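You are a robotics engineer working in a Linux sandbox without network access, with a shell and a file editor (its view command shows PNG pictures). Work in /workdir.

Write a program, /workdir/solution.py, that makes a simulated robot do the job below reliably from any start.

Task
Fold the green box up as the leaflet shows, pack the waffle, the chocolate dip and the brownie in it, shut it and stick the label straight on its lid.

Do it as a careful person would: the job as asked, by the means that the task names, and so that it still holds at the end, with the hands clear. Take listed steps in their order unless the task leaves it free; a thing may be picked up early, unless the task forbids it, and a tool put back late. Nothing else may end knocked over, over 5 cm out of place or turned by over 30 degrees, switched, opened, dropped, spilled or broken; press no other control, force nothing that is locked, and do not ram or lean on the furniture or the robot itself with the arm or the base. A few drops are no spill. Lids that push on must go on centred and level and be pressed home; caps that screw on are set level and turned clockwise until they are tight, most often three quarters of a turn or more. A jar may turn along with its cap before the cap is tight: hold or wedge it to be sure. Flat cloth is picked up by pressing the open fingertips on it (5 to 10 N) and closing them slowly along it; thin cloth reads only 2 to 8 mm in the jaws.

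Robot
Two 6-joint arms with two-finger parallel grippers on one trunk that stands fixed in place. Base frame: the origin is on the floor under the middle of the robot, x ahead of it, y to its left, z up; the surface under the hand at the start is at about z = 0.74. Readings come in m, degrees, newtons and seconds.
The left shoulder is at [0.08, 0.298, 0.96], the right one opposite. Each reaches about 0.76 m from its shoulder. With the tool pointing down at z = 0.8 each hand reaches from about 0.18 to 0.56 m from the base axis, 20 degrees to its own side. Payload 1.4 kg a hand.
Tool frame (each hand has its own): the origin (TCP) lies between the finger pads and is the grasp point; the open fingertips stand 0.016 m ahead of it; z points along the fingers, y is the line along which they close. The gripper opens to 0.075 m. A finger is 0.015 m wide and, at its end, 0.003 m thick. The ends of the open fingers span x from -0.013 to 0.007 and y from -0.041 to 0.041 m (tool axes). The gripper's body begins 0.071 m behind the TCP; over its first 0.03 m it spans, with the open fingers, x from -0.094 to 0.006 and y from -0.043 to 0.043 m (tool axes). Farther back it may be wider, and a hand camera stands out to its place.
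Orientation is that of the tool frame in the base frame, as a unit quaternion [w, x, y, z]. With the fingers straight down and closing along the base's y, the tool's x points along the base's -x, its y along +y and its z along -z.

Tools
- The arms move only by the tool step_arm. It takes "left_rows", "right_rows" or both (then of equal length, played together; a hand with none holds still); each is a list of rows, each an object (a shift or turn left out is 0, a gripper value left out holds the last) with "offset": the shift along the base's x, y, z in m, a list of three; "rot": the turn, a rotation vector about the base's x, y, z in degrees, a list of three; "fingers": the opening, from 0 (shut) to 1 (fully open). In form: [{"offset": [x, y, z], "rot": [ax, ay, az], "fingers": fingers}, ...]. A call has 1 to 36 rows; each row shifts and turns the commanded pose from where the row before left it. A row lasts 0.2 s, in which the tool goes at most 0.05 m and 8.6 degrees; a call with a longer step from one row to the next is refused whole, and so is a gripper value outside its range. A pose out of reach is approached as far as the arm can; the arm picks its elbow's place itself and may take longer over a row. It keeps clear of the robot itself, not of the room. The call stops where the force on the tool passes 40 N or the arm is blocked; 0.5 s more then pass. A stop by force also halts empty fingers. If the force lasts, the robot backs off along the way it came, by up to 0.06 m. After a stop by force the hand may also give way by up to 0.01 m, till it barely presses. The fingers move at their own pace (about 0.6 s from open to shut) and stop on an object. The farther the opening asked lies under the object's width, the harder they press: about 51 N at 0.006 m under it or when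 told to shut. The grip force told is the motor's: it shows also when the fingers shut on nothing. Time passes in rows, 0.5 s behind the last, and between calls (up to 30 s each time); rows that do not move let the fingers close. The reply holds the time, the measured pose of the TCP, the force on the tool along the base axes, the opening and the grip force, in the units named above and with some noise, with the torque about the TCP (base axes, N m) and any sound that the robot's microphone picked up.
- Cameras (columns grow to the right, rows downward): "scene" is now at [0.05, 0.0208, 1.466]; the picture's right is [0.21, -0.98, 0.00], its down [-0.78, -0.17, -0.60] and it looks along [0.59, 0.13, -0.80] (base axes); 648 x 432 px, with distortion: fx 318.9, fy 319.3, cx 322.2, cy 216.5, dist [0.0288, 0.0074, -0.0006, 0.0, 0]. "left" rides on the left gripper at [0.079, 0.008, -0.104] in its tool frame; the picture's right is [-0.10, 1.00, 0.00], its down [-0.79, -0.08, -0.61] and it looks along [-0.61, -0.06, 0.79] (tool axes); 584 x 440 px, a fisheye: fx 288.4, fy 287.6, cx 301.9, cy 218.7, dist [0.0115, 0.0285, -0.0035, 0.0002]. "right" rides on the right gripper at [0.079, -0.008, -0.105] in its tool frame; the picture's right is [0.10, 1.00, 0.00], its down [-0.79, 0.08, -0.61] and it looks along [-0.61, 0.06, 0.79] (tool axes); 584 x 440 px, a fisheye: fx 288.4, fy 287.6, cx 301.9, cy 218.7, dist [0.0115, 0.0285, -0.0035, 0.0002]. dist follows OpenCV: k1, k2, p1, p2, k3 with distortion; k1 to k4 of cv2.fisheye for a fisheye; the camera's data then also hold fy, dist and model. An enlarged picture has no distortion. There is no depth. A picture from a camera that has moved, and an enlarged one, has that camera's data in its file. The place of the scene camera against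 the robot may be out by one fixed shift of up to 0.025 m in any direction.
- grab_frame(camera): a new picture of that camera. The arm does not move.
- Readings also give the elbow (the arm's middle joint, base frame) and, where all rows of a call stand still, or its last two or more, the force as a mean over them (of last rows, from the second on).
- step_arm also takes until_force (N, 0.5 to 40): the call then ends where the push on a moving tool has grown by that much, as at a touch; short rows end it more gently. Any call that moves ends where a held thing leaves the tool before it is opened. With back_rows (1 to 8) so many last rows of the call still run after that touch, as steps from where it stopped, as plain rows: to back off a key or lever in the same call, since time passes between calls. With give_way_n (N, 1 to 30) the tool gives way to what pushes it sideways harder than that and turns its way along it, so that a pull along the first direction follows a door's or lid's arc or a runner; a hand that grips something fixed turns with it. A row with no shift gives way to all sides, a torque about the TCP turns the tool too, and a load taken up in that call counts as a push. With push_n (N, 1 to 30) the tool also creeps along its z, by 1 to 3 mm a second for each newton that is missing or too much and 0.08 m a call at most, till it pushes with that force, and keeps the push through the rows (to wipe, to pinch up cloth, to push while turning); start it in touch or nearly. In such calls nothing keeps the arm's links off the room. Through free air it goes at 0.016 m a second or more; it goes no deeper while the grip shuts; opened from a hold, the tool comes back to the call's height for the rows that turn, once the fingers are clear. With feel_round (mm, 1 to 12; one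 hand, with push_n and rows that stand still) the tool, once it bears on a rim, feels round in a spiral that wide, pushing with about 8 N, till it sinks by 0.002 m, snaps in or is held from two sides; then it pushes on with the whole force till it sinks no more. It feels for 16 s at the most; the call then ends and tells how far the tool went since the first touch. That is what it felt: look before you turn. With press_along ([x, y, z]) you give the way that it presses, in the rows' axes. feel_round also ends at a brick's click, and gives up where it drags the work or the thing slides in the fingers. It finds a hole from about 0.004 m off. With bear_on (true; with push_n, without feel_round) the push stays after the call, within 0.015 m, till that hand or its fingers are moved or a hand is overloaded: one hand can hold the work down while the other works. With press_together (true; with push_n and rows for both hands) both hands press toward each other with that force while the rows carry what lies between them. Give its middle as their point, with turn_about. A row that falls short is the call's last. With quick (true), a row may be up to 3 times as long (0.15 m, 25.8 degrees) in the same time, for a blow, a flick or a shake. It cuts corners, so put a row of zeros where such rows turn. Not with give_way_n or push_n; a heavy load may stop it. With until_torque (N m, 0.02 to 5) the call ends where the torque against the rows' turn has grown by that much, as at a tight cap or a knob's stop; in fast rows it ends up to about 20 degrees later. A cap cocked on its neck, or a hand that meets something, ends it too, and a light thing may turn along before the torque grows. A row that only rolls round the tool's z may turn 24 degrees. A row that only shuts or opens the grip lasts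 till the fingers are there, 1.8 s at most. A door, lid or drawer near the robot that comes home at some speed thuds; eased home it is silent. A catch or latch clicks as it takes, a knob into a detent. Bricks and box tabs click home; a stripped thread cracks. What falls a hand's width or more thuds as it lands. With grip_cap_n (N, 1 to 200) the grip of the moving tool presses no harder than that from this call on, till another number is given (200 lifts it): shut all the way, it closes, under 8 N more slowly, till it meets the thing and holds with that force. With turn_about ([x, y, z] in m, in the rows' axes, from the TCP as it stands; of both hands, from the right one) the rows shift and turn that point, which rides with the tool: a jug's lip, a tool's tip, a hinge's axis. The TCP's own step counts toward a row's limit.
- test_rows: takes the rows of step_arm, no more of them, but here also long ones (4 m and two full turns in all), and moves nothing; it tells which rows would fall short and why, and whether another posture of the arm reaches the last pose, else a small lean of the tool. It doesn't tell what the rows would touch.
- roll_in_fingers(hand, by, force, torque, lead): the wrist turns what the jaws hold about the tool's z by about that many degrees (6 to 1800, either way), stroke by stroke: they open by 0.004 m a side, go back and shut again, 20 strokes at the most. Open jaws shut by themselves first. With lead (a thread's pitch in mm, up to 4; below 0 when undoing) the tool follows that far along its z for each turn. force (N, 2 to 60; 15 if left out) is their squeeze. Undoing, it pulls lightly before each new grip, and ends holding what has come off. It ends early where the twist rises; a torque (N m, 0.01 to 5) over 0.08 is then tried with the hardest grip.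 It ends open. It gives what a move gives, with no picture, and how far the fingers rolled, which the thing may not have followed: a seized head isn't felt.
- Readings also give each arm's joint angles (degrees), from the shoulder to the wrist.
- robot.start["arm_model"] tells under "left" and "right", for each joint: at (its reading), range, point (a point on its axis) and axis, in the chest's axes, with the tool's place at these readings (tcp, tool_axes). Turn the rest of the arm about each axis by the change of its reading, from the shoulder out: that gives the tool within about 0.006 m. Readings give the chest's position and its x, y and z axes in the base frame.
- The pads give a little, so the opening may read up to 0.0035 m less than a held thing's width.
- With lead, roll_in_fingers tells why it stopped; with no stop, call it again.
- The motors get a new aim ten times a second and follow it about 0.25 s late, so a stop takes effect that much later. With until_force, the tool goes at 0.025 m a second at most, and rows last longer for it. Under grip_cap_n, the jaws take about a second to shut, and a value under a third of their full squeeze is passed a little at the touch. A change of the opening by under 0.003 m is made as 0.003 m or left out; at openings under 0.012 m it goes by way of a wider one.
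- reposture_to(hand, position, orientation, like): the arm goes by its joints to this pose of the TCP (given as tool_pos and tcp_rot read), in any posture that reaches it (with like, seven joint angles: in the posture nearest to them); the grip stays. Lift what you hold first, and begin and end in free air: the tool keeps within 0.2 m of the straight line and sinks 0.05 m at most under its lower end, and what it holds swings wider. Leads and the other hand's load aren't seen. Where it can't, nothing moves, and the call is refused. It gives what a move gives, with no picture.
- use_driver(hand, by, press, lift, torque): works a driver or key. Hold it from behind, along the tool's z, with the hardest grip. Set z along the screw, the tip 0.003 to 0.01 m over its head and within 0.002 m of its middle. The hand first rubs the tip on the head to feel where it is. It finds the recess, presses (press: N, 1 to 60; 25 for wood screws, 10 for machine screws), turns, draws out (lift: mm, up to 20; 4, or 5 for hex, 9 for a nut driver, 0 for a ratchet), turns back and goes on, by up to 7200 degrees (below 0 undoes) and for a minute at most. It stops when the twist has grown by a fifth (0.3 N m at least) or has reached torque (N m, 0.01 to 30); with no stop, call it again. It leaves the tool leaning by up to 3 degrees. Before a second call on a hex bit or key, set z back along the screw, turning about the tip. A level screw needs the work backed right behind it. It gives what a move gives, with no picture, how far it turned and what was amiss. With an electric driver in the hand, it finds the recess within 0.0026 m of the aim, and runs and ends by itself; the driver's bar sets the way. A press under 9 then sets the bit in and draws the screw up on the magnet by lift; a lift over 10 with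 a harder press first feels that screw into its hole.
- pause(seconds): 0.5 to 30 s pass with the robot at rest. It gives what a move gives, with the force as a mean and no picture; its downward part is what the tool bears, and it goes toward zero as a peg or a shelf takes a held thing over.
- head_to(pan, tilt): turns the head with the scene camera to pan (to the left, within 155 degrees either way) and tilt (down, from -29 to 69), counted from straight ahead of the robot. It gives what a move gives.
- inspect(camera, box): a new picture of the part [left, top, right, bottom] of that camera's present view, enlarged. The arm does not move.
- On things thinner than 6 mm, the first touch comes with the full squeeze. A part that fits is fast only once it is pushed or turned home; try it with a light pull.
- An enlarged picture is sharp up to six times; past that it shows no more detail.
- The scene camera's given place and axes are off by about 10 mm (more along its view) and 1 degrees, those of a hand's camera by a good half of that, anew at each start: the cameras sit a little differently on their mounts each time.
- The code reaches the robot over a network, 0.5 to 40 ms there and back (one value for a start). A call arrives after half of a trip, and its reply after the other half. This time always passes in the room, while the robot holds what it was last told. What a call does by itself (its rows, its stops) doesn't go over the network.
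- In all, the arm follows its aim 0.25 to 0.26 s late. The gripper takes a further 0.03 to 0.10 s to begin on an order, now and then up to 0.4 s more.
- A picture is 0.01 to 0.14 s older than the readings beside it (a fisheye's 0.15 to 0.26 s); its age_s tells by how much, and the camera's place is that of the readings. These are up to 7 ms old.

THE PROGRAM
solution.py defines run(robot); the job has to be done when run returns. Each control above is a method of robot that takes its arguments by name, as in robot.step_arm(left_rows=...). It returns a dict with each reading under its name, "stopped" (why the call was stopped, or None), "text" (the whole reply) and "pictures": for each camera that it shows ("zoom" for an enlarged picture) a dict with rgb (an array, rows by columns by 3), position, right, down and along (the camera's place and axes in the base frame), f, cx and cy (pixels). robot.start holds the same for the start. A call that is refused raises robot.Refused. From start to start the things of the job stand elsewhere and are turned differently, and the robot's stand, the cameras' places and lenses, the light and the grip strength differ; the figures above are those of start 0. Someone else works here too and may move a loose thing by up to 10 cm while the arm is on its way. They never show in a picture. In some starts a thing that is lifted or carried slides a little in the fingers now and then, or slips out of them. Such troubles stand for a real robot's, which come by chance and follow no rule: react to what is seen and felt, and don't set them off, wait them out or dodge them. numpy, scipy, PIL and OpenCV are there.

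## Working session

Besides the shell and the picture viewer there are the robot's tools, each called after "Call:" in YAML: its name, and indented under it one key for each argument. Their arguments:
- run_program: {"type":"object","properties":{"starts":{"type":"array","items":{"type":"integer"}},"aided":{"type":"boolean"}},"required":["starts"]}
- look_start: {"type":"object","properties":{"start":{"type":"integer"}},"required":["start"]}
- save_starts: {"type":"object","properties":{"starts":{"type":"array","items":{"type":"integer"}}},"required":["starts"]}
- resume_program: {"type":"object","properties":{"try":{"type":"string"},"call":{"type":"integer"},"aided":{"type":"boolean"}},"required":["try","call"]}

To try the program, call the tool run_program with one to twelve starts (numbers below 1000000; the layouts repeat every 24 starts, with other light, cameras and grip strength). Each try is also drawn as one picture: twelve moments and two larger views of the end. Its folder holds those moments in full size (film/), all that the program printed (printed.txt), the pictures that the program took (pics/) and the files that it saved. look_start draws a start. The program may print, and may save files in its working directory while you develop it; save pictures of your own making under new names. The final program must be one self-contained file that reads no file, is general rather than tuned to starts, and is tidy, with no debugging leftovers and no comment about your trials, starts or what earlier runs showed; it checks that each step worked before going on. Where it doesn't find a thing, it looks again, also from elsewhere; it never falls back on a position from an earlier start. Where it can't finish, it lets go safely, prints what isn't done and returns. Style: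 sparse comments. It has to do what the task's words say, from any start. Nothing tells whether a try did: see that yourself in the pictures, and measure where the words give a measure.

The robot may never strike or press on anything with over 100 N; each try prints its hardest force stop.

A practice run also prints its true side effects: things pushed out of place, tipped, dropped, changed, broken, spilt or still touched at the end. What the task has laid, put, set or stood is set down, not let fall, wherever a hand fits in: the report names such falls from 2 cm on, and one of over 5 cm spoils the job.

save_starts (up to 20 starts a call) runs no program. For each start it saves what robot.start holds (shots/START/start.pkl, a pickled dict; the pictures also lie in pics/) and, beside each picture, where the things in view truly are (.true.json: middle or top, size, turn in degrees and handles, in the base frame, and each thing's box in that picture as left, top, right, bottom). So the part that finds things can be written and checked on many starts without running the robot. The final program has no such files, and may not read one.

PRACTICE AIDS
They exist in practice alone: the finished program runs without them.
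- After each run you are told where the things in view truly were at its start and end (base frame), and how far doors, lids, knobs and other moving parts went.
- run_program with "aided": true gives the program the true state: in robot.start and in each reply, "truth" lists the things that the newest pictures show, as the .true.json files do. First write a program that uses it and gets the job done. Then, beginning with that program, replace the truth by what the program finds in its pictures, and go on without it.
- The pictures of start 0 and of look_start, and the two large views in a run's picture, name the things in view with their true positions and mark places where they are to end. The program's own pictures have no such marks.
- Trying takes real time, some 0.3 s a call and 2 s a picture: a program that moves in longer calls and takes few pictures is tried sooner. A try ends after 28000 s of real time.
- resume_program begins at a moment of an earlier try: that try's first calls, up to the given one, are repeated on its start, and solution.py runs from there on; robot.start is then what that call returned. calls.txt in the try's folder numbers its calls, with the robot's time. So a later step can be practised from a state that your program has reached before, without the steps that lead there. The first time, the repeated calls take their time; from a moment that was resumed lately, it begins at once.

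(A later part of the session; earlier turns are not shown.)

```bash
cd /workdir && ls && wc -l src/*.py exp/*.py
```

```text
__pycache__
build.sh
exp
last.sh
pics
runs
shots
solution.py
src
src_bak_050
src_bak_065
src_bak_070
src_bak_071
src_bak_073
src_bak_074
src_bak_078
src_bak_079
start0
tmp
   143 src/00_head.py
   159 src/10_model.py
   356 src/20_arm.py
   127 src/30_calib.py
   154 src/50_job.py
    52 src/55_slide.py
   162 src/56_food.py
    80 src/57_layout.py
   308 src/60_fold.py
   122 src/70_lid.py
    77 src/75_label.py
   162 src/80_main.py
    57 exp/aid.py
    32 exp/calib.py
   105 exp/dev.py
    15 exp/e1.py
    17 exp/e10.py
    17 exp/e11.py
    27 exp/e12.py
    12 exp/e13.py
     4 exp/e14.py
     4 exp/e15.py
    18 exp/e2.py
    13 exp/e3.py
    26 exp/e4.py
    27 exp/e5.py
    34 exp/e6.py
    30 exp/e7.py
    28 exp/e8.py
    34 exp/e9.py
    22 exp/f1.py
    16 exp/f2.py
    12 exp/f3.py
     1 exp/from.py
    24 exp/g1.py
    12 exp/h1.py
     7 exp/h2.py
    15 exp/h3.py
     5 exp/h4.py
    19 exp/k1.py
    26 exp/k2.py
    12 exp/k3.py
     1 exp/l1.py
    42 exp/m1.py
    17 exp/prim.py
     7 exp/r1.py
     6 exp/r2.py
  2646 total
```

```bash
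cd /workdir && cat src/00_head.py src/10_model.py src/20_arm.py
```

```text
import re
from contextlib import suppress
from itertools import chain, islice

import numpy as np
import cv2
from scipy.ndimage import map_coordinates
from scipy.optimize import least_squares
from scipy.spatial import cKDTree
from scipy.spatial.transform import Rotation

HANDS = ("left", "right")
TABLE = 0.74


# ---------------------------------------------------------------- geometry

def unit(v):
    v = np.asarray(v, float)
    return v / (np.linalg.norm(v) + 1e-12)


def expm(w):
    return cv2.Rodrigues(np.asarray(w, float))[0]


def logm(R):
    return Rotation.from_matrix(R).as_rotvec()


def rx(deg):
    return expm([np.radians(deg), 0, 0])


def ry(deg):
    return expm([0, np.radians(deg), 0])


def rz(deg):
    return expm([0, 0, np.radians(deg)])


def pose(p=(0, 0, 0), R=None):
    T = np.eye(4)
    T[:3, 3] = p
    if R is not None:
        T[:3, :3] = R
    return T


def inv(T):
    return pose(-T[:3, :3].T @ T[:3, 3], T[:3, :3].T)


def apply(T, P):
    return np.asarray(P, float) @ T[:3, :3].T + T[:3, 3]


def hinge(point, axis, rad):
    R = expm(np.asarray(axis, float) * rad)
    return pose(point - R @ point, R)


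def blend(A, B, s):
    turn = logm(B[:3, :3] @ A[:3, :3].T)
    return pose(A[:3, 3] + s * (B[:3, 3] - A[:3, 3]), expm(s * turn) @ A[:3, :3])


def gap(A, B):
    return np.linalg.norm(B[:3, 3] - A[:3, 3]), np.degrees(np.linalg.norm(logm(B[:3, :3] @ A[:3, :3].T)))


def polar(degrees, radius):
    return radius * np.cos(np.radians(degrees)), radius * np.sin(np.radians(degrees))


def tan(degrees):
    return np.tan(np.radians(degrees))


def wrap(deg):
    return (deg + 180.0) % 360.0 - 180.0


def read_pose(reply, hand):
    w, x, y, z = reply[hand + "_tcp_rot"]
    return pose(reply[hand + "_tool_pos"], Rotation.from_quat([x, y, z, w]).as_matrix())


DOWN = np.diag([-1.0, 1.0, -1.0])
REAL_JOINTS = [0, 1, 3, 4, 5, 6]


def read_joints(reply, hand):
    return np.radians(np.array(reply[hand + "_joint angles"], float)[REAL_JOINTS])


class Chain:
    """Kinematics of one arm, in the base frame."""

    def __init__(self, start, hand):
        m = start["arm_model"][hand]
        chest = pose(start["chest position"], np.array(start["chest axes"], float).T)
        self.zero = np.radians(np.array(m["at"], float)[REAL_JOINTS])
        self.low, self.high = np.radians(np.array(m["range"], float)[REAL_JOINTS]).T
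        self.points = apply(chest, np.array(m["point"], float)[REAL_JOINTS])
        self.axes = np.array([chest[:3, :3] @ unit(a) for a in np.array(m["axis"], float)[REAL_JOINTS]])
        R = Rotation.from_matrix(np.array(m["tool_axes"], float).T).as_matrix()
        self.home = chest @ pose(m["tcp"], R)

    def frames(self, q):
        T, points, axes = np.eye(4), np.zeros((6, 3)), np.zeros((6, 3))
        for i in range(6):
            points[i] = T[:3, :3] @ self.points[i] + T[:3, 3]
            axes[i] = T[:3, :3] @ self.axes[i]
            T = T @ hinge(self.points[i], self.axes[i], q[i] - self.zero[i])
        return T @ self.home, points, axes

    def fk(self, q):
        return self.frames(q)[0]

    def jacobian(self, q):
        T, points, axes = self.frames(q)
        return T, np.vstack([np.cross(axes, T[:3, 3] - points).T, axes.T])

    def ik(self, goal, q, margin=(0.0, 0.0), stiff=0.15):
        low, high = self.low + margin[0], self.high - margin[1]
        q = np.array(q, float)
        weight = np.array([1, 1, 1, stiff, stiff, stiff])
        for _ in range(40):
            T, J = self.jacobian(q)
            e = np.r_[goal[:3, 3] - T[:3, 3], logm(goal[:3, :3] @ T[:3, :3].T)] * weight
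            J = J * weight[:, None]
            for _ in range(3):
                dq = np.linalg.solve(J.T @ J + 2e-5 * np.eye(6), J.T @ e)
                stuck = ((q <= low) & (dq < 0)) | ((q >= high) & (dq > 0))
                if not stuck.any():
                    break
                J[:, stuck] = 0
            before, q = q, np.clip(q + dq * min(1.0, 0.35 / (np.abs(dq).max() + 1e-9)), low, high)
            if np.abs(q - before).max() < 5e-5:
                break
        return q, np.abs(e).max()
# ---------------------------------------------------------------- the box
# Box frame: origin in the middle of its floor, x to its right, y toward the lid, z up.

def mirrored(points, sx=1, sy=1):
    return [(sx * x, sy * y) for x, y in points][::sx * sy]


def box_panels():
    """name: (parent, point on the crease, axis of folding, outline), in mm on the flat blank."""
    ear = [(100, 65), (152.5, 65), (156.3, 68.8), (156.3, 110.7), (131, 125), (100, 127)]
    wing = [(92.2, 132.7), (101.5, 133.7), (110.5, 137.5), (120.3, 144.3), (131.5, 155.5), (143, 171),
            (150.3, 182.5), (150.3, 221.5), (92.2, 242.5)]
    corner = [(87, 249.1), (87, 289), (85, 297.5), (79.5, 305.5), (73.5, 309.2), (65, 311)]
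    notch = [(-11, -129.3), (-9.5, -123.6), (-5.5, -119.6), (0, -118.1), (5.5, -119.6), (9.5, -123.6), (11, -129.3)]

    def rect(x0, x1, y0, y1):
        return [(x0, y0), (x1, y0), (x1, y1), (x0, y1)]

    panels = {
        "floor": (None, (0, 0), (1, 0), rect(-103.3, 103.3, -61.6, 61.6)),
        "front": ("floor", (0, -61.6), (-1, 0), [(-100, -129.3)] + notch + [(100, -129.3), (100, -61.6), (-100, -61.6)]),
        "back": ("floor", (0, 61.6), (1, 0), rect(-100, 100, 61.6, 129.7)),
        "lid": ("back", (0, 129.7), (1, 0), rect(-92.2, 92.2, 129.7, 249.1)),
        "tuck": ("lid", (0, 249.1), (1, 0), corner + mirrored(corner, -1)),
    }
    for s, side in ((-1, "L"), (1, "R")):
        axis = (0, -s)
        panels["fear" + side] = ("front", (100 * s, 0), axis, mirrored(ear, s, -1))
        panels["bear" + side] = ("back", (100 * s, 0), axis, mirrored(ear, s))
        panels["wing" + side] = ("lid", (92.2 * s, 0), axis, mirrored(wing, s))
        panels["outer" + side] = ("floor", (103.3 * s, 0), axis, mirrored(rect(103.3, 171.3, -62.7, 62.7), s))
        panels["top" + side] = ("outer" + side, (171.3 * s, 0), axis, mirrored(rect(171.3, 178.1, -58.2, 58.2), s))
        panels["inner" + side] = ("top" + side, (178.1 * s, 0), axis,
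                                  mirrored([(178.1, -58.2), (242.5, -55.5), (242.5, 55.5), (178.1, 58.2)], s))
    return {name: (parent, np.array([*point, 0]) / 1000, np.array([*axis, 0.0]),
                   np.array([(x, y, 0) for x, y in outline]) / 1000)
            for name, (parent, point, axis, outline) in panels.items()}


PANELS = box_panels()
CREASES = [name for name in PANELS if name != "floor"]
CARD = 0.0016


def panel_poses(T, angles):
    poses = {}
    for name, (parent, point, axis, _) in PANELS.items():
        poses[name] = T if parent is None else poses[parent] @ hinge(point, axis, np.radians(angles.get(name, 0.0)))
    return poses


def inside(outline, P):
    x, y = P[:, 0, None], P[:, 1, None]
    a, b = outline, np.roll(outline, -1, 0)
    dy = np.where(b[:, 1] == a[:, 1], 1e-12, b[:, 1] - a[:, 1])
    crossing = ((a[:, 1] > y) != (b[:, 1] > y)) & (x < a[:, 0] + (y - a[:, 1]) * (b[:, 0] - a[:, 0]) / dy)
    return crossing.sum(1) % 2 == 1


def edge_samples(step=0.005):
    """Points along every panel's outline: place, direction, panel, and whether it is a cut edge."""
    points, tangents, owners = [], [], []
    for k, (_, _, _, outline) in enumerate(PANELS.values()):
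        for a, b in zip(outline, np.roll(outline, -1, 0)):
            n = int(round(np.linalg.norm(b - a) / step))
            for i in range(n):
                points.append(a + (b - a) * (i + 0.5) / n)
                tangents.append(unit(b - a))
                owners.append(k)
    points, tangents = np.array(points), np.array(tangents)
    outward = np.cross(tangents, [0, 0, 1.0])
    cut = ~np.any([inside(p[3], points + 0.001 * outward) for p in PANELS.values()], 0)
    open_edge = ~np.any([inside(p[3], points + 0.006 * outward) for p in PANELS.values()], 0)
    return points, tangents, outward, np.array(owners), cut, open_edge


EDGE_POINT, EDGE_ALONG, EDGE_OUT, EDGE_OWNER, EDGE_CUT, EDGE_OPEN = edge_samples()
UPRIGHT = {name: 0.0 if name.startswith(("lid", "tuck", "wing")) else 90.0 for name in CREASES}


def grid(xs, ys):
    return np.array([(x, y, 0) for x in xs for y in ys], float)


def face_samples(outline, step=0.008):
    P = grid(*(np.linspace(a + 2e-4, b - 2e-4, int((b - a) / step) + 2) for a, b in zip(outline.min(0)[:2], outline.max(0)[:2])))
    return P[inside(outline, P)]


FACES = {name: face_samples(panel[3]) for name, panel in PANELS.items()}


def box_points(B, angles):
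    return np.concatenate([apply(T, FACES[name]) for name, T in panel_poses(B, angles).items()])


# ---------------------------------------------------------------- cameras

class View:
    """A picture with its camera; T maps camera axes (right, down, along) to the base frame."""

    def __init__(self, picture):
        self.rgb = np.asarray(picture["rgb"])
        R = np.array([picture["right"], picture["down"], picture["along"]], float).T
        self.T = pose(picture["position"], Rotation.from_matrix(R).as_matrix())
        self.f = np.array([picture["f"], picture.get("fy", picture["f"])], float)
        self.c = np.array([picture["cx"], picture["cy"]], float)
        self.model = picture.get("model")
        self.dist = np.array(picture.get("dist", np.zeros(5)), float)
        self.size = np.array(self.rgb.shape[1::-1])
        self.smooth = cv2.GaussianBlur(self.rgb.astype(np.float32), (0, 0), 0.7)
        r, g, b = np.moveaxis(self.smooth, -1, 0)
        self.light = (r + g + b) / 3
        self.green = g - (r + b) / 2
        self.greenness = np.minimum(g - r, 1.6 * (g - b)) / (g + 12)

    def project(self, P, T=None):
        T = self.T if T is None else T
        d = (np.asarray(P, float) - T[:3, 3]) @ T[:3, :3]
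        k = self.dist
        if self.model == "fisheye":
            r = np.hypot(d[..., 0], d[..., 1]) + 1e-12
            t = np.minimum(np.arctan2(r, d[..., 2]), 1.7)
            m = d[..., :2] * (t * (1 + t**2 * (k[0] + t**2 * (k[1] + t**2 * (k[2] + t**2 * k[3])))) / r)[..., None]
        else:
            m = d[..., :2] / np.maximum(d[..., 2:], 1e-3)
            if self.model:
                x, y = m[..., 0], m[..., 1]
                r2 = np.minimum(x * x + y * y, 3.0)
                s = 1 + r2 * (k[0] + r2 * (k[1] + r2 * k[4]))
                m = np.stack([x * s + 2 * k[2] * x * y + k[3] * (r2 + 2 * x * x),
                              y * s + k[2] * (r2 + 2 * y * y) + 2 * k[3] * x * y], -1)
        return m * self.f + self.c

    def rays(self, pixels):
        m = ((np.asarray(pixels, float) - self.c) / self.f).reshape(-1, 1, 2)
        if self.model == "fisheye":
            m = cv2.fisheye.undistortPoints(m, np.eye(3), self.dist[:4])
        elif self.model:
            m = cv2.undistortPoints(m, np.eye(3), self.dist)
        d = np.c_[m.reshape(-1, 2), np.ones(len(m))] @ self.T[:3, :3].T
        return d / np.linalg.norm(d, axis=1, keepdims=True)

    def on_plane(self, pixels, z):
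        d = self.rays(pixels)
        return self.T[:3, 3] + d * ((z - self.T[2, 3]) / np.minimum(d[:, 2], -1e-3))[:, None]

    def within(self, pixels, border=3):
        ok = np.all((pixels > border) & (pixels < self.size - 1 - border), -1)
        if self.model == "fisheye":
            ok &= np.linalg.norm((pixels - self.c) / self.f, axis=-1) < 1.02
        return ok

    def sample(self, layer, pixels):
        return map_coordinates(layer, [pixels[..., 1], pixels[..., 0]], order=1, mode="nearest")


def nudge(T, x):
    return pose(T[:3, 3] + x[:3], expm(x[3:6]) @ T[:3, :3])
# ---------------------------------------------------------------- arms

class Trouble(Exception):
    pass


class Stopped(Trouble):
    pass


FRICTION = np.radians([0.15, 1.1, 0.85, 0.6, 0.65, 0.55])
PLAY = np.radians([-0.12, -0.06, 0.02, -0.05, -0.14, -0.2])
SAG = np.radians([0.0, 0.04, 0.05, 0.5, 0.1, 0.04])
SOFTNESS = 1 / np.array([80.0, 80.0, 80.0, 10.5, 10.5, 10.5])
OPEN = 0.075
TIP = np.array([0.0, 0.0, 0.016])
PALM = np.array([0.0, 0.0, -0.071])
HAND = np.array([(x, y * s, z) for s in (-1, 1) for x, y, z in (
    (0, 40, 16), (7, 58, -60), (-94, 43, -71), (-94, 43, -101), (94, 22, -92), (94, 22, -120))]) / 1000
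# Balls that stand for the hand: place in the tool frame, then the radius kept from the trunk and from the other arm.
BALLS = np.array([(0, 0, 0, -58, 17), (3, 38, 12, -54, 5), (3, -38, 12, -54, 5), (-45, 0, -86, 1, 15),
                  (-85, 35, -86, -31, 16), (-85, -35, -86, -31, 16), (0, 35, -86, -33, 8), (0, -35, -86, -33, 8),
                  (79, 0, -104, -39, 14), (-44, 0, -140, -35, 31), (40, 0, -120, -53, 10),
                  (0, 0, 0, -25, 34), (0, 0, 0, -19, 46), (0, 0, 0, -5, 51)]) / 1000


# Balls that enclose the hand: place in the tool frame and radius.
HULL = np.array([(x, y, -90, 23) for x in (-74, -44, -14) for y in (-24, 24)]
                + [(-44, 0, -128, 36), (-44, 0, -165, 36), (79, 0, -106, 23), (40, 0, -120, 14)]
                + [(x, y * s, z, r) for s in (-1, 1) for x, y, z, r in ((0, 30, 6, 12), (-8, 30, -22, 15), (-14, 30, -50, 18), (-46, 30, -56, 16))]) / 1000


def beyond(a, b):
    return np.hypot(np.maximum(a, 0), np.maximum(b, 0)) + np.minimum(np.maximum(a, b), 0)


class Arm:
    """One arm: what it was told, where its motors are, and where the tool then truly is."""

    def __init__(self, start, hand):
        self.hand = hand
        self.side = -1 if hand == "left" else 1
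        self.chain = Chain(start, hand)
        self.told = read_pose(start, hand)
        self.q = read_joints(start, hand)
        self.aim = self.q.copy()
        self.way = np.zeros(6)
        self.trim = np.zeros(6)
        self.load = np.zeros(3)
        self.contact = TIP
        self.cargo = np.zeros((0, 3))
        self.strain = np.zeros(6)
        self.offsets = np.zeros(6)
        self.base = np.eye(4)
        self.mount = inv(self.told) @ View(start["pictures"][hand]).T
        self.goal = self.true_pose(self.q)
        self.read(start)

    def read(self, reply):
        self.q = self.chain.ik(read_pose(reply, self.hand), read_joints(reply, self.hand))[0]
        self.force = np.array(reply[self.hand + "_wrist_force"], float)
        self.width = reply[self.hand + "_grip_width"]

    def gravity(self, q):
        T, P, A = self.chain.frames(q)
        links = [((P[1] + P[2]) / 2, 1.5), ((P[2] + P[3]) / 2, 1.0), ((P[3] + P[4]) / 2, 0.45),
                 ((P[4] + P[5]) / 2, 0.4), (apply(T, [-0.04, 0, -0.09]), 0.75)]
        places = np.array([p for p, _ in links])
        weights = 9.81 * np.array([m for _, m in links])
        torque = np.zeros(6)
        for i in range(1, 6):
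            lever = weights[i - 1:] @ (places[i - 1:] - P[i])
            torque[i] = A[i, 1] * lever[0] - A[i, 0] * lever[1]
        return torque

    def flex(self, q, way):
        return SAG * (self.gravity(q) - self.strain) + PLAY * way

    def true_pose(self, q):
        return self.base @ self.chain.fk(q + self.offsets + self.flex(q, self.way))

    @property
    def T(self):
        return self.true_pose(self.q)

    @property
    def lag(self):
        return apply(self.goal, TIP) - apply(self.T, TIP)

    def solve(self, T, q):
        """Motor angles that put the tool at T, and by how much they miss it."""
        goal = inv(self.base) @ T
        for _ in range(2):
            shift = self.offsets + SAG * self.gravity(q)
            q, miss = self.chain.ik(goal, q + shift, (-0.06, -0.06))
            q = q - shift
        over = np.maximum(self.chain.low + 0.02 - q, q - self.chain.high + 0.02).max()
        return np.clip(q, self.chain.low, self.chain.high), max(miss, 0.15 * over)

    def command(self):
        q = self.aim + (FRICTION - PLAY) * self.way + self.trim + (SOFTNESS + SAG) * self.strain
        return self.chain.fk(np.clip(q, self.chain.low, self.chain.high))

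    def step_to(self, T, load, ease=2.0):
        """The command that brings the tool to T and has it push there with the force `load`."""
        q, miss = self.solve(T, self.aim)
        if miss > 0.001:
            q = self.nearest(T, self.aim, 0.35)
            d, a = gap(self.true_pose(q), T)
            if d > 0.012 or a > 20:
                raise Trouble("a place is out of the %s arm's reach" % self.hand)
        strain = self.chain.jacobian(q)[1].T @ np.r_[load, np.cross(T[:3, :3] @ self.contact, load)]
        change = q - self.aim + 0.5 * SOFTNESS * (strain - self.strain)
        self.way = np.clip(self.way + np.clip(change / np.radians(0.1), -ease, ease), -1, 1)
        self.trim *= np.exp(-np.abs(q - self.aim) / np.radians(8))
        self.aim, self.goal, self.load, self.strain = q, T, load, strain
        return self.command()

    def correct(self):
        """Shift the command so that joints stuck short of their aim get there."""
        error = self.aim - PLAY * self.way + SAG * self.strain - self.q
        off = np.abs(error) > np.radians([0.08, 0.08, 0.08, 0.2, 0.2, 0.4])
        turning = off & (error * self.way < 0.5 * np.abs(error))
        self.trim = np.clip(self.trim + np.where(off, error, 0) * np.where(turning, 0.0, 1.0), -0.03, 0.03)
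        self.trim = np.where(turning, 0.5 * self.trim - 0.15 * FRICTION * np.sign(error), self.trim)
        self.way = np.where(off, np.sign(error), self.way)
        return self.command()

    def eased(self, T, axis, elbow=50):
        """T, leaned about this axis through the fingertips as far as it takes to keep the elbow bent."""
        tip, start = apply(T, TIP), np.r_[self.aim[0], 0.9, 1.3, 0.7, self.aim[4:]]
        for lean in range(0, 40, 2):
            leaned = hinge(tip, axis, np.radians(lean)) @ T
            q, miss = self.solve(leaned, start)
            if miss < 0.001 and q[2] > np.radians(elbow):
                break
        return leaned

    def nearest(self, T, q, shy=1.0):
        """Motor angles well inside their ranges that bring the tool to T's place, turned as nearly like it as can be."""
        margin = shy * np.radians([[3, 3, 22, 4, 4, 3], [3, 3, 4, 4, 4, 3]])
        shift = self.offsets + SAG * self.gravity(q)
        return self.chain.ik(inv(self.base) @ T, q + shift, margin, 0.03)[0] - shift

    def route(self, stops):
        """Joint angles along straight lines through free air, bent where the joints can't follow them."""
        path, A = [self.aim], self.goal
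        for B in stops:
            last, turns = self.nearest(B, self.posture(B)), path[-1:]
            for T in line(A, B, 0.04, 7.0):
                turns.append(self.nearest(T, turns[-1]))
            if np.abs(turns[-1] - last).max() > 0.2 or np.abs(np.diff(turns, axis=0)).max() > 0.35:
                turns = np.linspace(path[-1], last, int(np.abs(last - path[-1]).max() / 0.1) + 2)
            path += list(turns[1:])
            A = self.true_pose(path[-1])
        return path[1:]

    def posture(self, T):
        """A first guess at the joints for T."""
        x, y, _ = T[:3, 3] - 0.15 * T[:3, 2] - self.chain.points[0]
        turn = np.arctan2(y, x)
        out, across = rz(np.degrees(turn))[:, :2].T @ T[:3, 2]
        q = np.r_[self.side * turn, 0.7, 1.5, 0.9 - np.arctan2(out, -T[2, 2]), np.arccos(self.side * across), 0]
        R = self.chain.fk(q)[:3, :3].T @ T[:3, :3]
        q[5] = self.side * np.arctan2(R[1, 0], R[0, 0])
        return self.chain.ik(T, np.clip(q, self.chain.low, self.chain.high))[0]

    def balls(self, q):
        T, P, _ = self.chain.frames(q)
        return np.r_[apply(T, BALLS[:-3, :3]), P[3:5], [(3 * P[3] + P[2]) / 4]]

    def hull(self, q):
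        """Centres and radii of balls that enclose the hand and the forearm."""
        T, P, A = self.chain.frames(q)
        arm = [P[4] - self.side * d * A[4] for d in (0, 0.025, 0.05)] + [P[3] + k * (P[2] - P[3]) for k in (0, 0.2, 0.4)]
        return np.r_[apply(T, HULL[:, :3]), arm, apply(T, self.cargo)], np.r_[HULL[:, 3], [0.036] * 3, [0.046] * 3, [0.012] * len(self.cargo)]

    def room(self, q, obstacles):
        centres, radii = self.hull(q)
        return obstacles.query(centres)[0] - radii

    def comfort(self, T, q=None):
        """Joints for T, and the least room (degrees or mm) to the joints' ends, the trunk and the table."""
        q, miss = self.solve(T, self.posture(T) if q is None else q)
        if miss > 0.001:
            return q, -10 - 1000 * miss
        x, y, z = self.balls(q).T
        trunk = np.minimum(beyond(x - 0.224, z - 0.911), beyond(np.hypot(x - 0.065, np.abs(y) - 0.3) - 0.118, z - 1.064))
        joints = np.degrees(np.minimum(q - self.chain.low, self.chain.high - q)) - [0, 0, 25, 0, 12, 0]
        return q, min(joints.min(), 1000 * (trunk - BALLS[:, 3]).min() - 10, 1000 * (z[-3:].min() - TABLE) - 45,
                      1000 * (apply(T, HAND[np.abs(HAND[:, 2]) > 0.05])[:, 2].min() - TABLE) - 3)

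    def restart(self, reply):
        """After a stop the robot aims at where the arm is."""
        self.told, self.aim = read_pose(reply, self.hand), self.q.copy()
        self.way, self.trim, self.strain, self.load = np.zeros(6), np.zeros(6), np.zeros(6), np.zeros(3)
        self.goal = self.T

    def reaches(self, poses, q=None):
        q = self.aim if q is None else q
        for T in poses:
            q, miss = self.solve(T, q)
            if miss > 0.001:
                return None
        return q


def line(A, B, step=0.03, turn=6.0):
    d, a = gap(A, B)
    n = int(max(1, np.ceil(d / step), np.ceil(a / turn)))
    return [blend(A, B, (i + 1) / n) for i in range(n)]


def through(A, poses, step=0.03, turn=6.0):
    path = []
    for B in poses:
        path += line(A, B, step, turn)
        A = B
    return path


def ramp(points, steps):
    """These tuples of numbers joined up, with no change larger than `steps`; the first is left out."""
    return [p for a, b in zip(points, points[1:]) for p in np.linspace(a, b, int(np.abs(np.subtract(b, a) / steps).max()) + 2)[1:]]


def shifted(T, d):
    return pose(T[:3, 3] + d, T[:3, :3])


def raised(T, dz):
    return shifted(T, [0, 0, dz])


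def lifted(T, clear):
    """T, raised till all of the hand is this high over the table."""
    return raised(T, max(0.0, TABLE + clear - apply(T, HAND)[:, 2].min()))


SHORTFALL = re.compile(r"(left|right) hand out of reach.*?\(row (\d+):.*?short by ([\d.]+) m and ([\d.]+) deg")


def as_row(A, B, fingers):
    row = {"offset": (B[:3, 3] - A[:3, 3]).tolist(), "rot": np.degrees(logm(B[:3, :3] @ A[:3, :3].T)).tolist()}
    return row if fingers is None else {**row, "fingers": float(fingers)}


class Rig:
    """The robot: plays paths of true tool poses on either or both arms."""

    def __init__(self, robot):
        self.robot = robot
        self.left, self.right = self.arms = [Arm(robot.start, hand) for hand in HANDS]
        self.reply = robot.start
        self.clicks = 0

    def other(self, arm):
        return self.right if arm is self.left else self.left

    def take(self, reply):
        self.reply = reply
        self.clicks += sum(row.count("click") for row in reply["text"].splitlines() if row.startswith("heard"))
        for arm in self.arms:
            arm.read(reply)

    def send(self, commands, skips=8, **options):
        """commands: {arm: [(commanded pose, fingers), ...]}, all equally long. Rows that fall short are skipped."""
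        tracks = {arm: [(arm.told, None)] for arm in commands}
        for stage in zip(*commands.values()):
            gaps = [gap(track[-1][0], T) for track, (T, _) in zip(tracks.values(), stage)]
            n = int(max(max(1, np.ceil(d / 0.049), np.ceil(a / 8.4)) for d, a in gaps))
            for track, (T, fingers) in zip(tracks.values(), stage):
                track += [(blend(track[-1][0], T, (i + 1) / n), fingers) for i in range(n)]
        total = len(track) - 1
        count = min(total, 36)
        self.take(self.robot.step_arm(**{arm.hand + "_rows": [as_row(A, *b) for (A, _), b in zip(track, track[1:count + 1])]
                                         for arm, track in tracks.items()}, **options))
        if "left the tool" in (self.reply["stopped"] or "") and skips:
            row = min(int(re.search(r"row (\d+)", self.reply["stopped"] + " row 1")[1]), total)
            rest = {arm: tracks[arm][row:] if arm in tracks else [(arm.told, None)] * (total + 1 - row) for arm in self.arms}
            for arm in self.arms:
                arm.told = read_pose(self.reply, arm.hand)
            return self.send(rest, skips - 1, **options)
        if self.reply["stopped"]:
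            why, holding = self.reply["stopped"], {arm: (arm.goal, 0.8 * arm.load) for arm in self.arms if arm not in commands}
            for arm in self.arms:
                arm.restart(self.reply)
            for arm, (T, load) in holding.items():
                if load.any():
                    self.play({arm: [T] * 3}, loads={arm: load})
            raise Stopped(why)
        short = {hand: (int(row), 1000 * float(d) + float(a)) for hand, row, d, a in SHORTFALL.findall(self.reply["text"])}
        count = min([count] + [row for row, _ in short.values()])
        for arm, track in tracks.items():
            before, arm.told = track[count - 1][0], track[count][0]
            if arm.hand in short:
                arm.told = blend(arm.told, before, min(1.0, short[arm.hand][1] / (gap(before, arm.told) @ np.array([1000, 1]) + 0.01)))
        if short and not skips:
            for arm in commands:
                arm.restart(self.reply)
                arm.told = tracks[arm][count - 1][0]
            raise Stopped("the arms can't follow a path")
        if count < total:
            self.send({arm: track[count + 1:] for arm, track in tracks.items()}, skips - bool(short), **options)

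    def play(self, paths, fingers=None, loads={}, ease=2.0, **options):
        """paths: {arm: [true poses]}, one pose a row; the shorter one waits at its end. Loads change evenly."""
        n = max(len(p) for p in paths.values())
        commands, before = {}, [dict(vars(arm)) for arm in self.arms]
        for arm in {*paths, *loads}:
            path = list(paths.get(arm, [arm.goal]))
            path += path[-1:] * (n - len(path))
            f = fingers.get(arm) if isinstance(fingers, dict) else fingers if arm in paths else None
            forces = np.linspace(arm.load, np.asarray(loads.get(arm, arm.load), float), n + 1)[1:]
            try:
                steps = [arm.step_to(T, load, ease) for T, load in zip(path, forces)]
            except Trouble:
                for each, state in zip(self.arms, before):
                    vars(each).update(state)
                raise
            commands[arm] = list(zip(steps, f if np.ndim(f) else [f] * n))
        self.send(commands, **options)

    def bear(self, loads, rows=4):
        self.play({arm: [arm.goal] * rows for arm in loads}, loads=loads)

    def settle(self, arms, tolerance=0.001, tries=4):
        for _ in range(tries):
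            late = [arm for arm in arms if gap(arm.T, arm.goal)[0] > tolerance]
            if not late:
                break
            self.send({arm: [(arm.correct(), None)] * 2 for arm in late})

    def insist(self, arm, tolerance, newtons, tries=6):
        """Pushes harder, up to this force, till the fingertips are at their goal; False if they don't get there."""
        for _ in range(tries):
            if np.linalg.norm(arm.lag) < tolerance:
                break
            J = arm.chain.jacobian(arm.q)[1][:3]
            load = arm.load + 0.6 * np.linalg.solve(J * SOFTNESS @ J.T, arm.lag)
            self.bear({arm: load * min(1.0, newtons / np.linalg.norm(load))}, 2)
        return np.linalg.norm(arm.lag) < tolerance

    def go(self, goals, fingers=None, step=0.035, turn=6.5, tolerance=None, **options):
        """goals: {arm: pose or list of poses}, joined by straight lines."""
        paths = {arm: through(arm.goal, g if isinstance(g, list) else [g], step, turn) for arm, g in goals.items()}
        self.play(paths, fingers, **options)
        if tolerance:
            self.settle(list(goals), tolerance)

    def grip(self, arm, fingers, **options):
        for _ in range(3):
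            before = arm.width
            self.send({arm: [(arm.told, fingers)] * 3}, **options)
            if abs(arm.width - before) < 0.002 or abs(arm.width - fingers * OPEN) < 0.004:
                break
```

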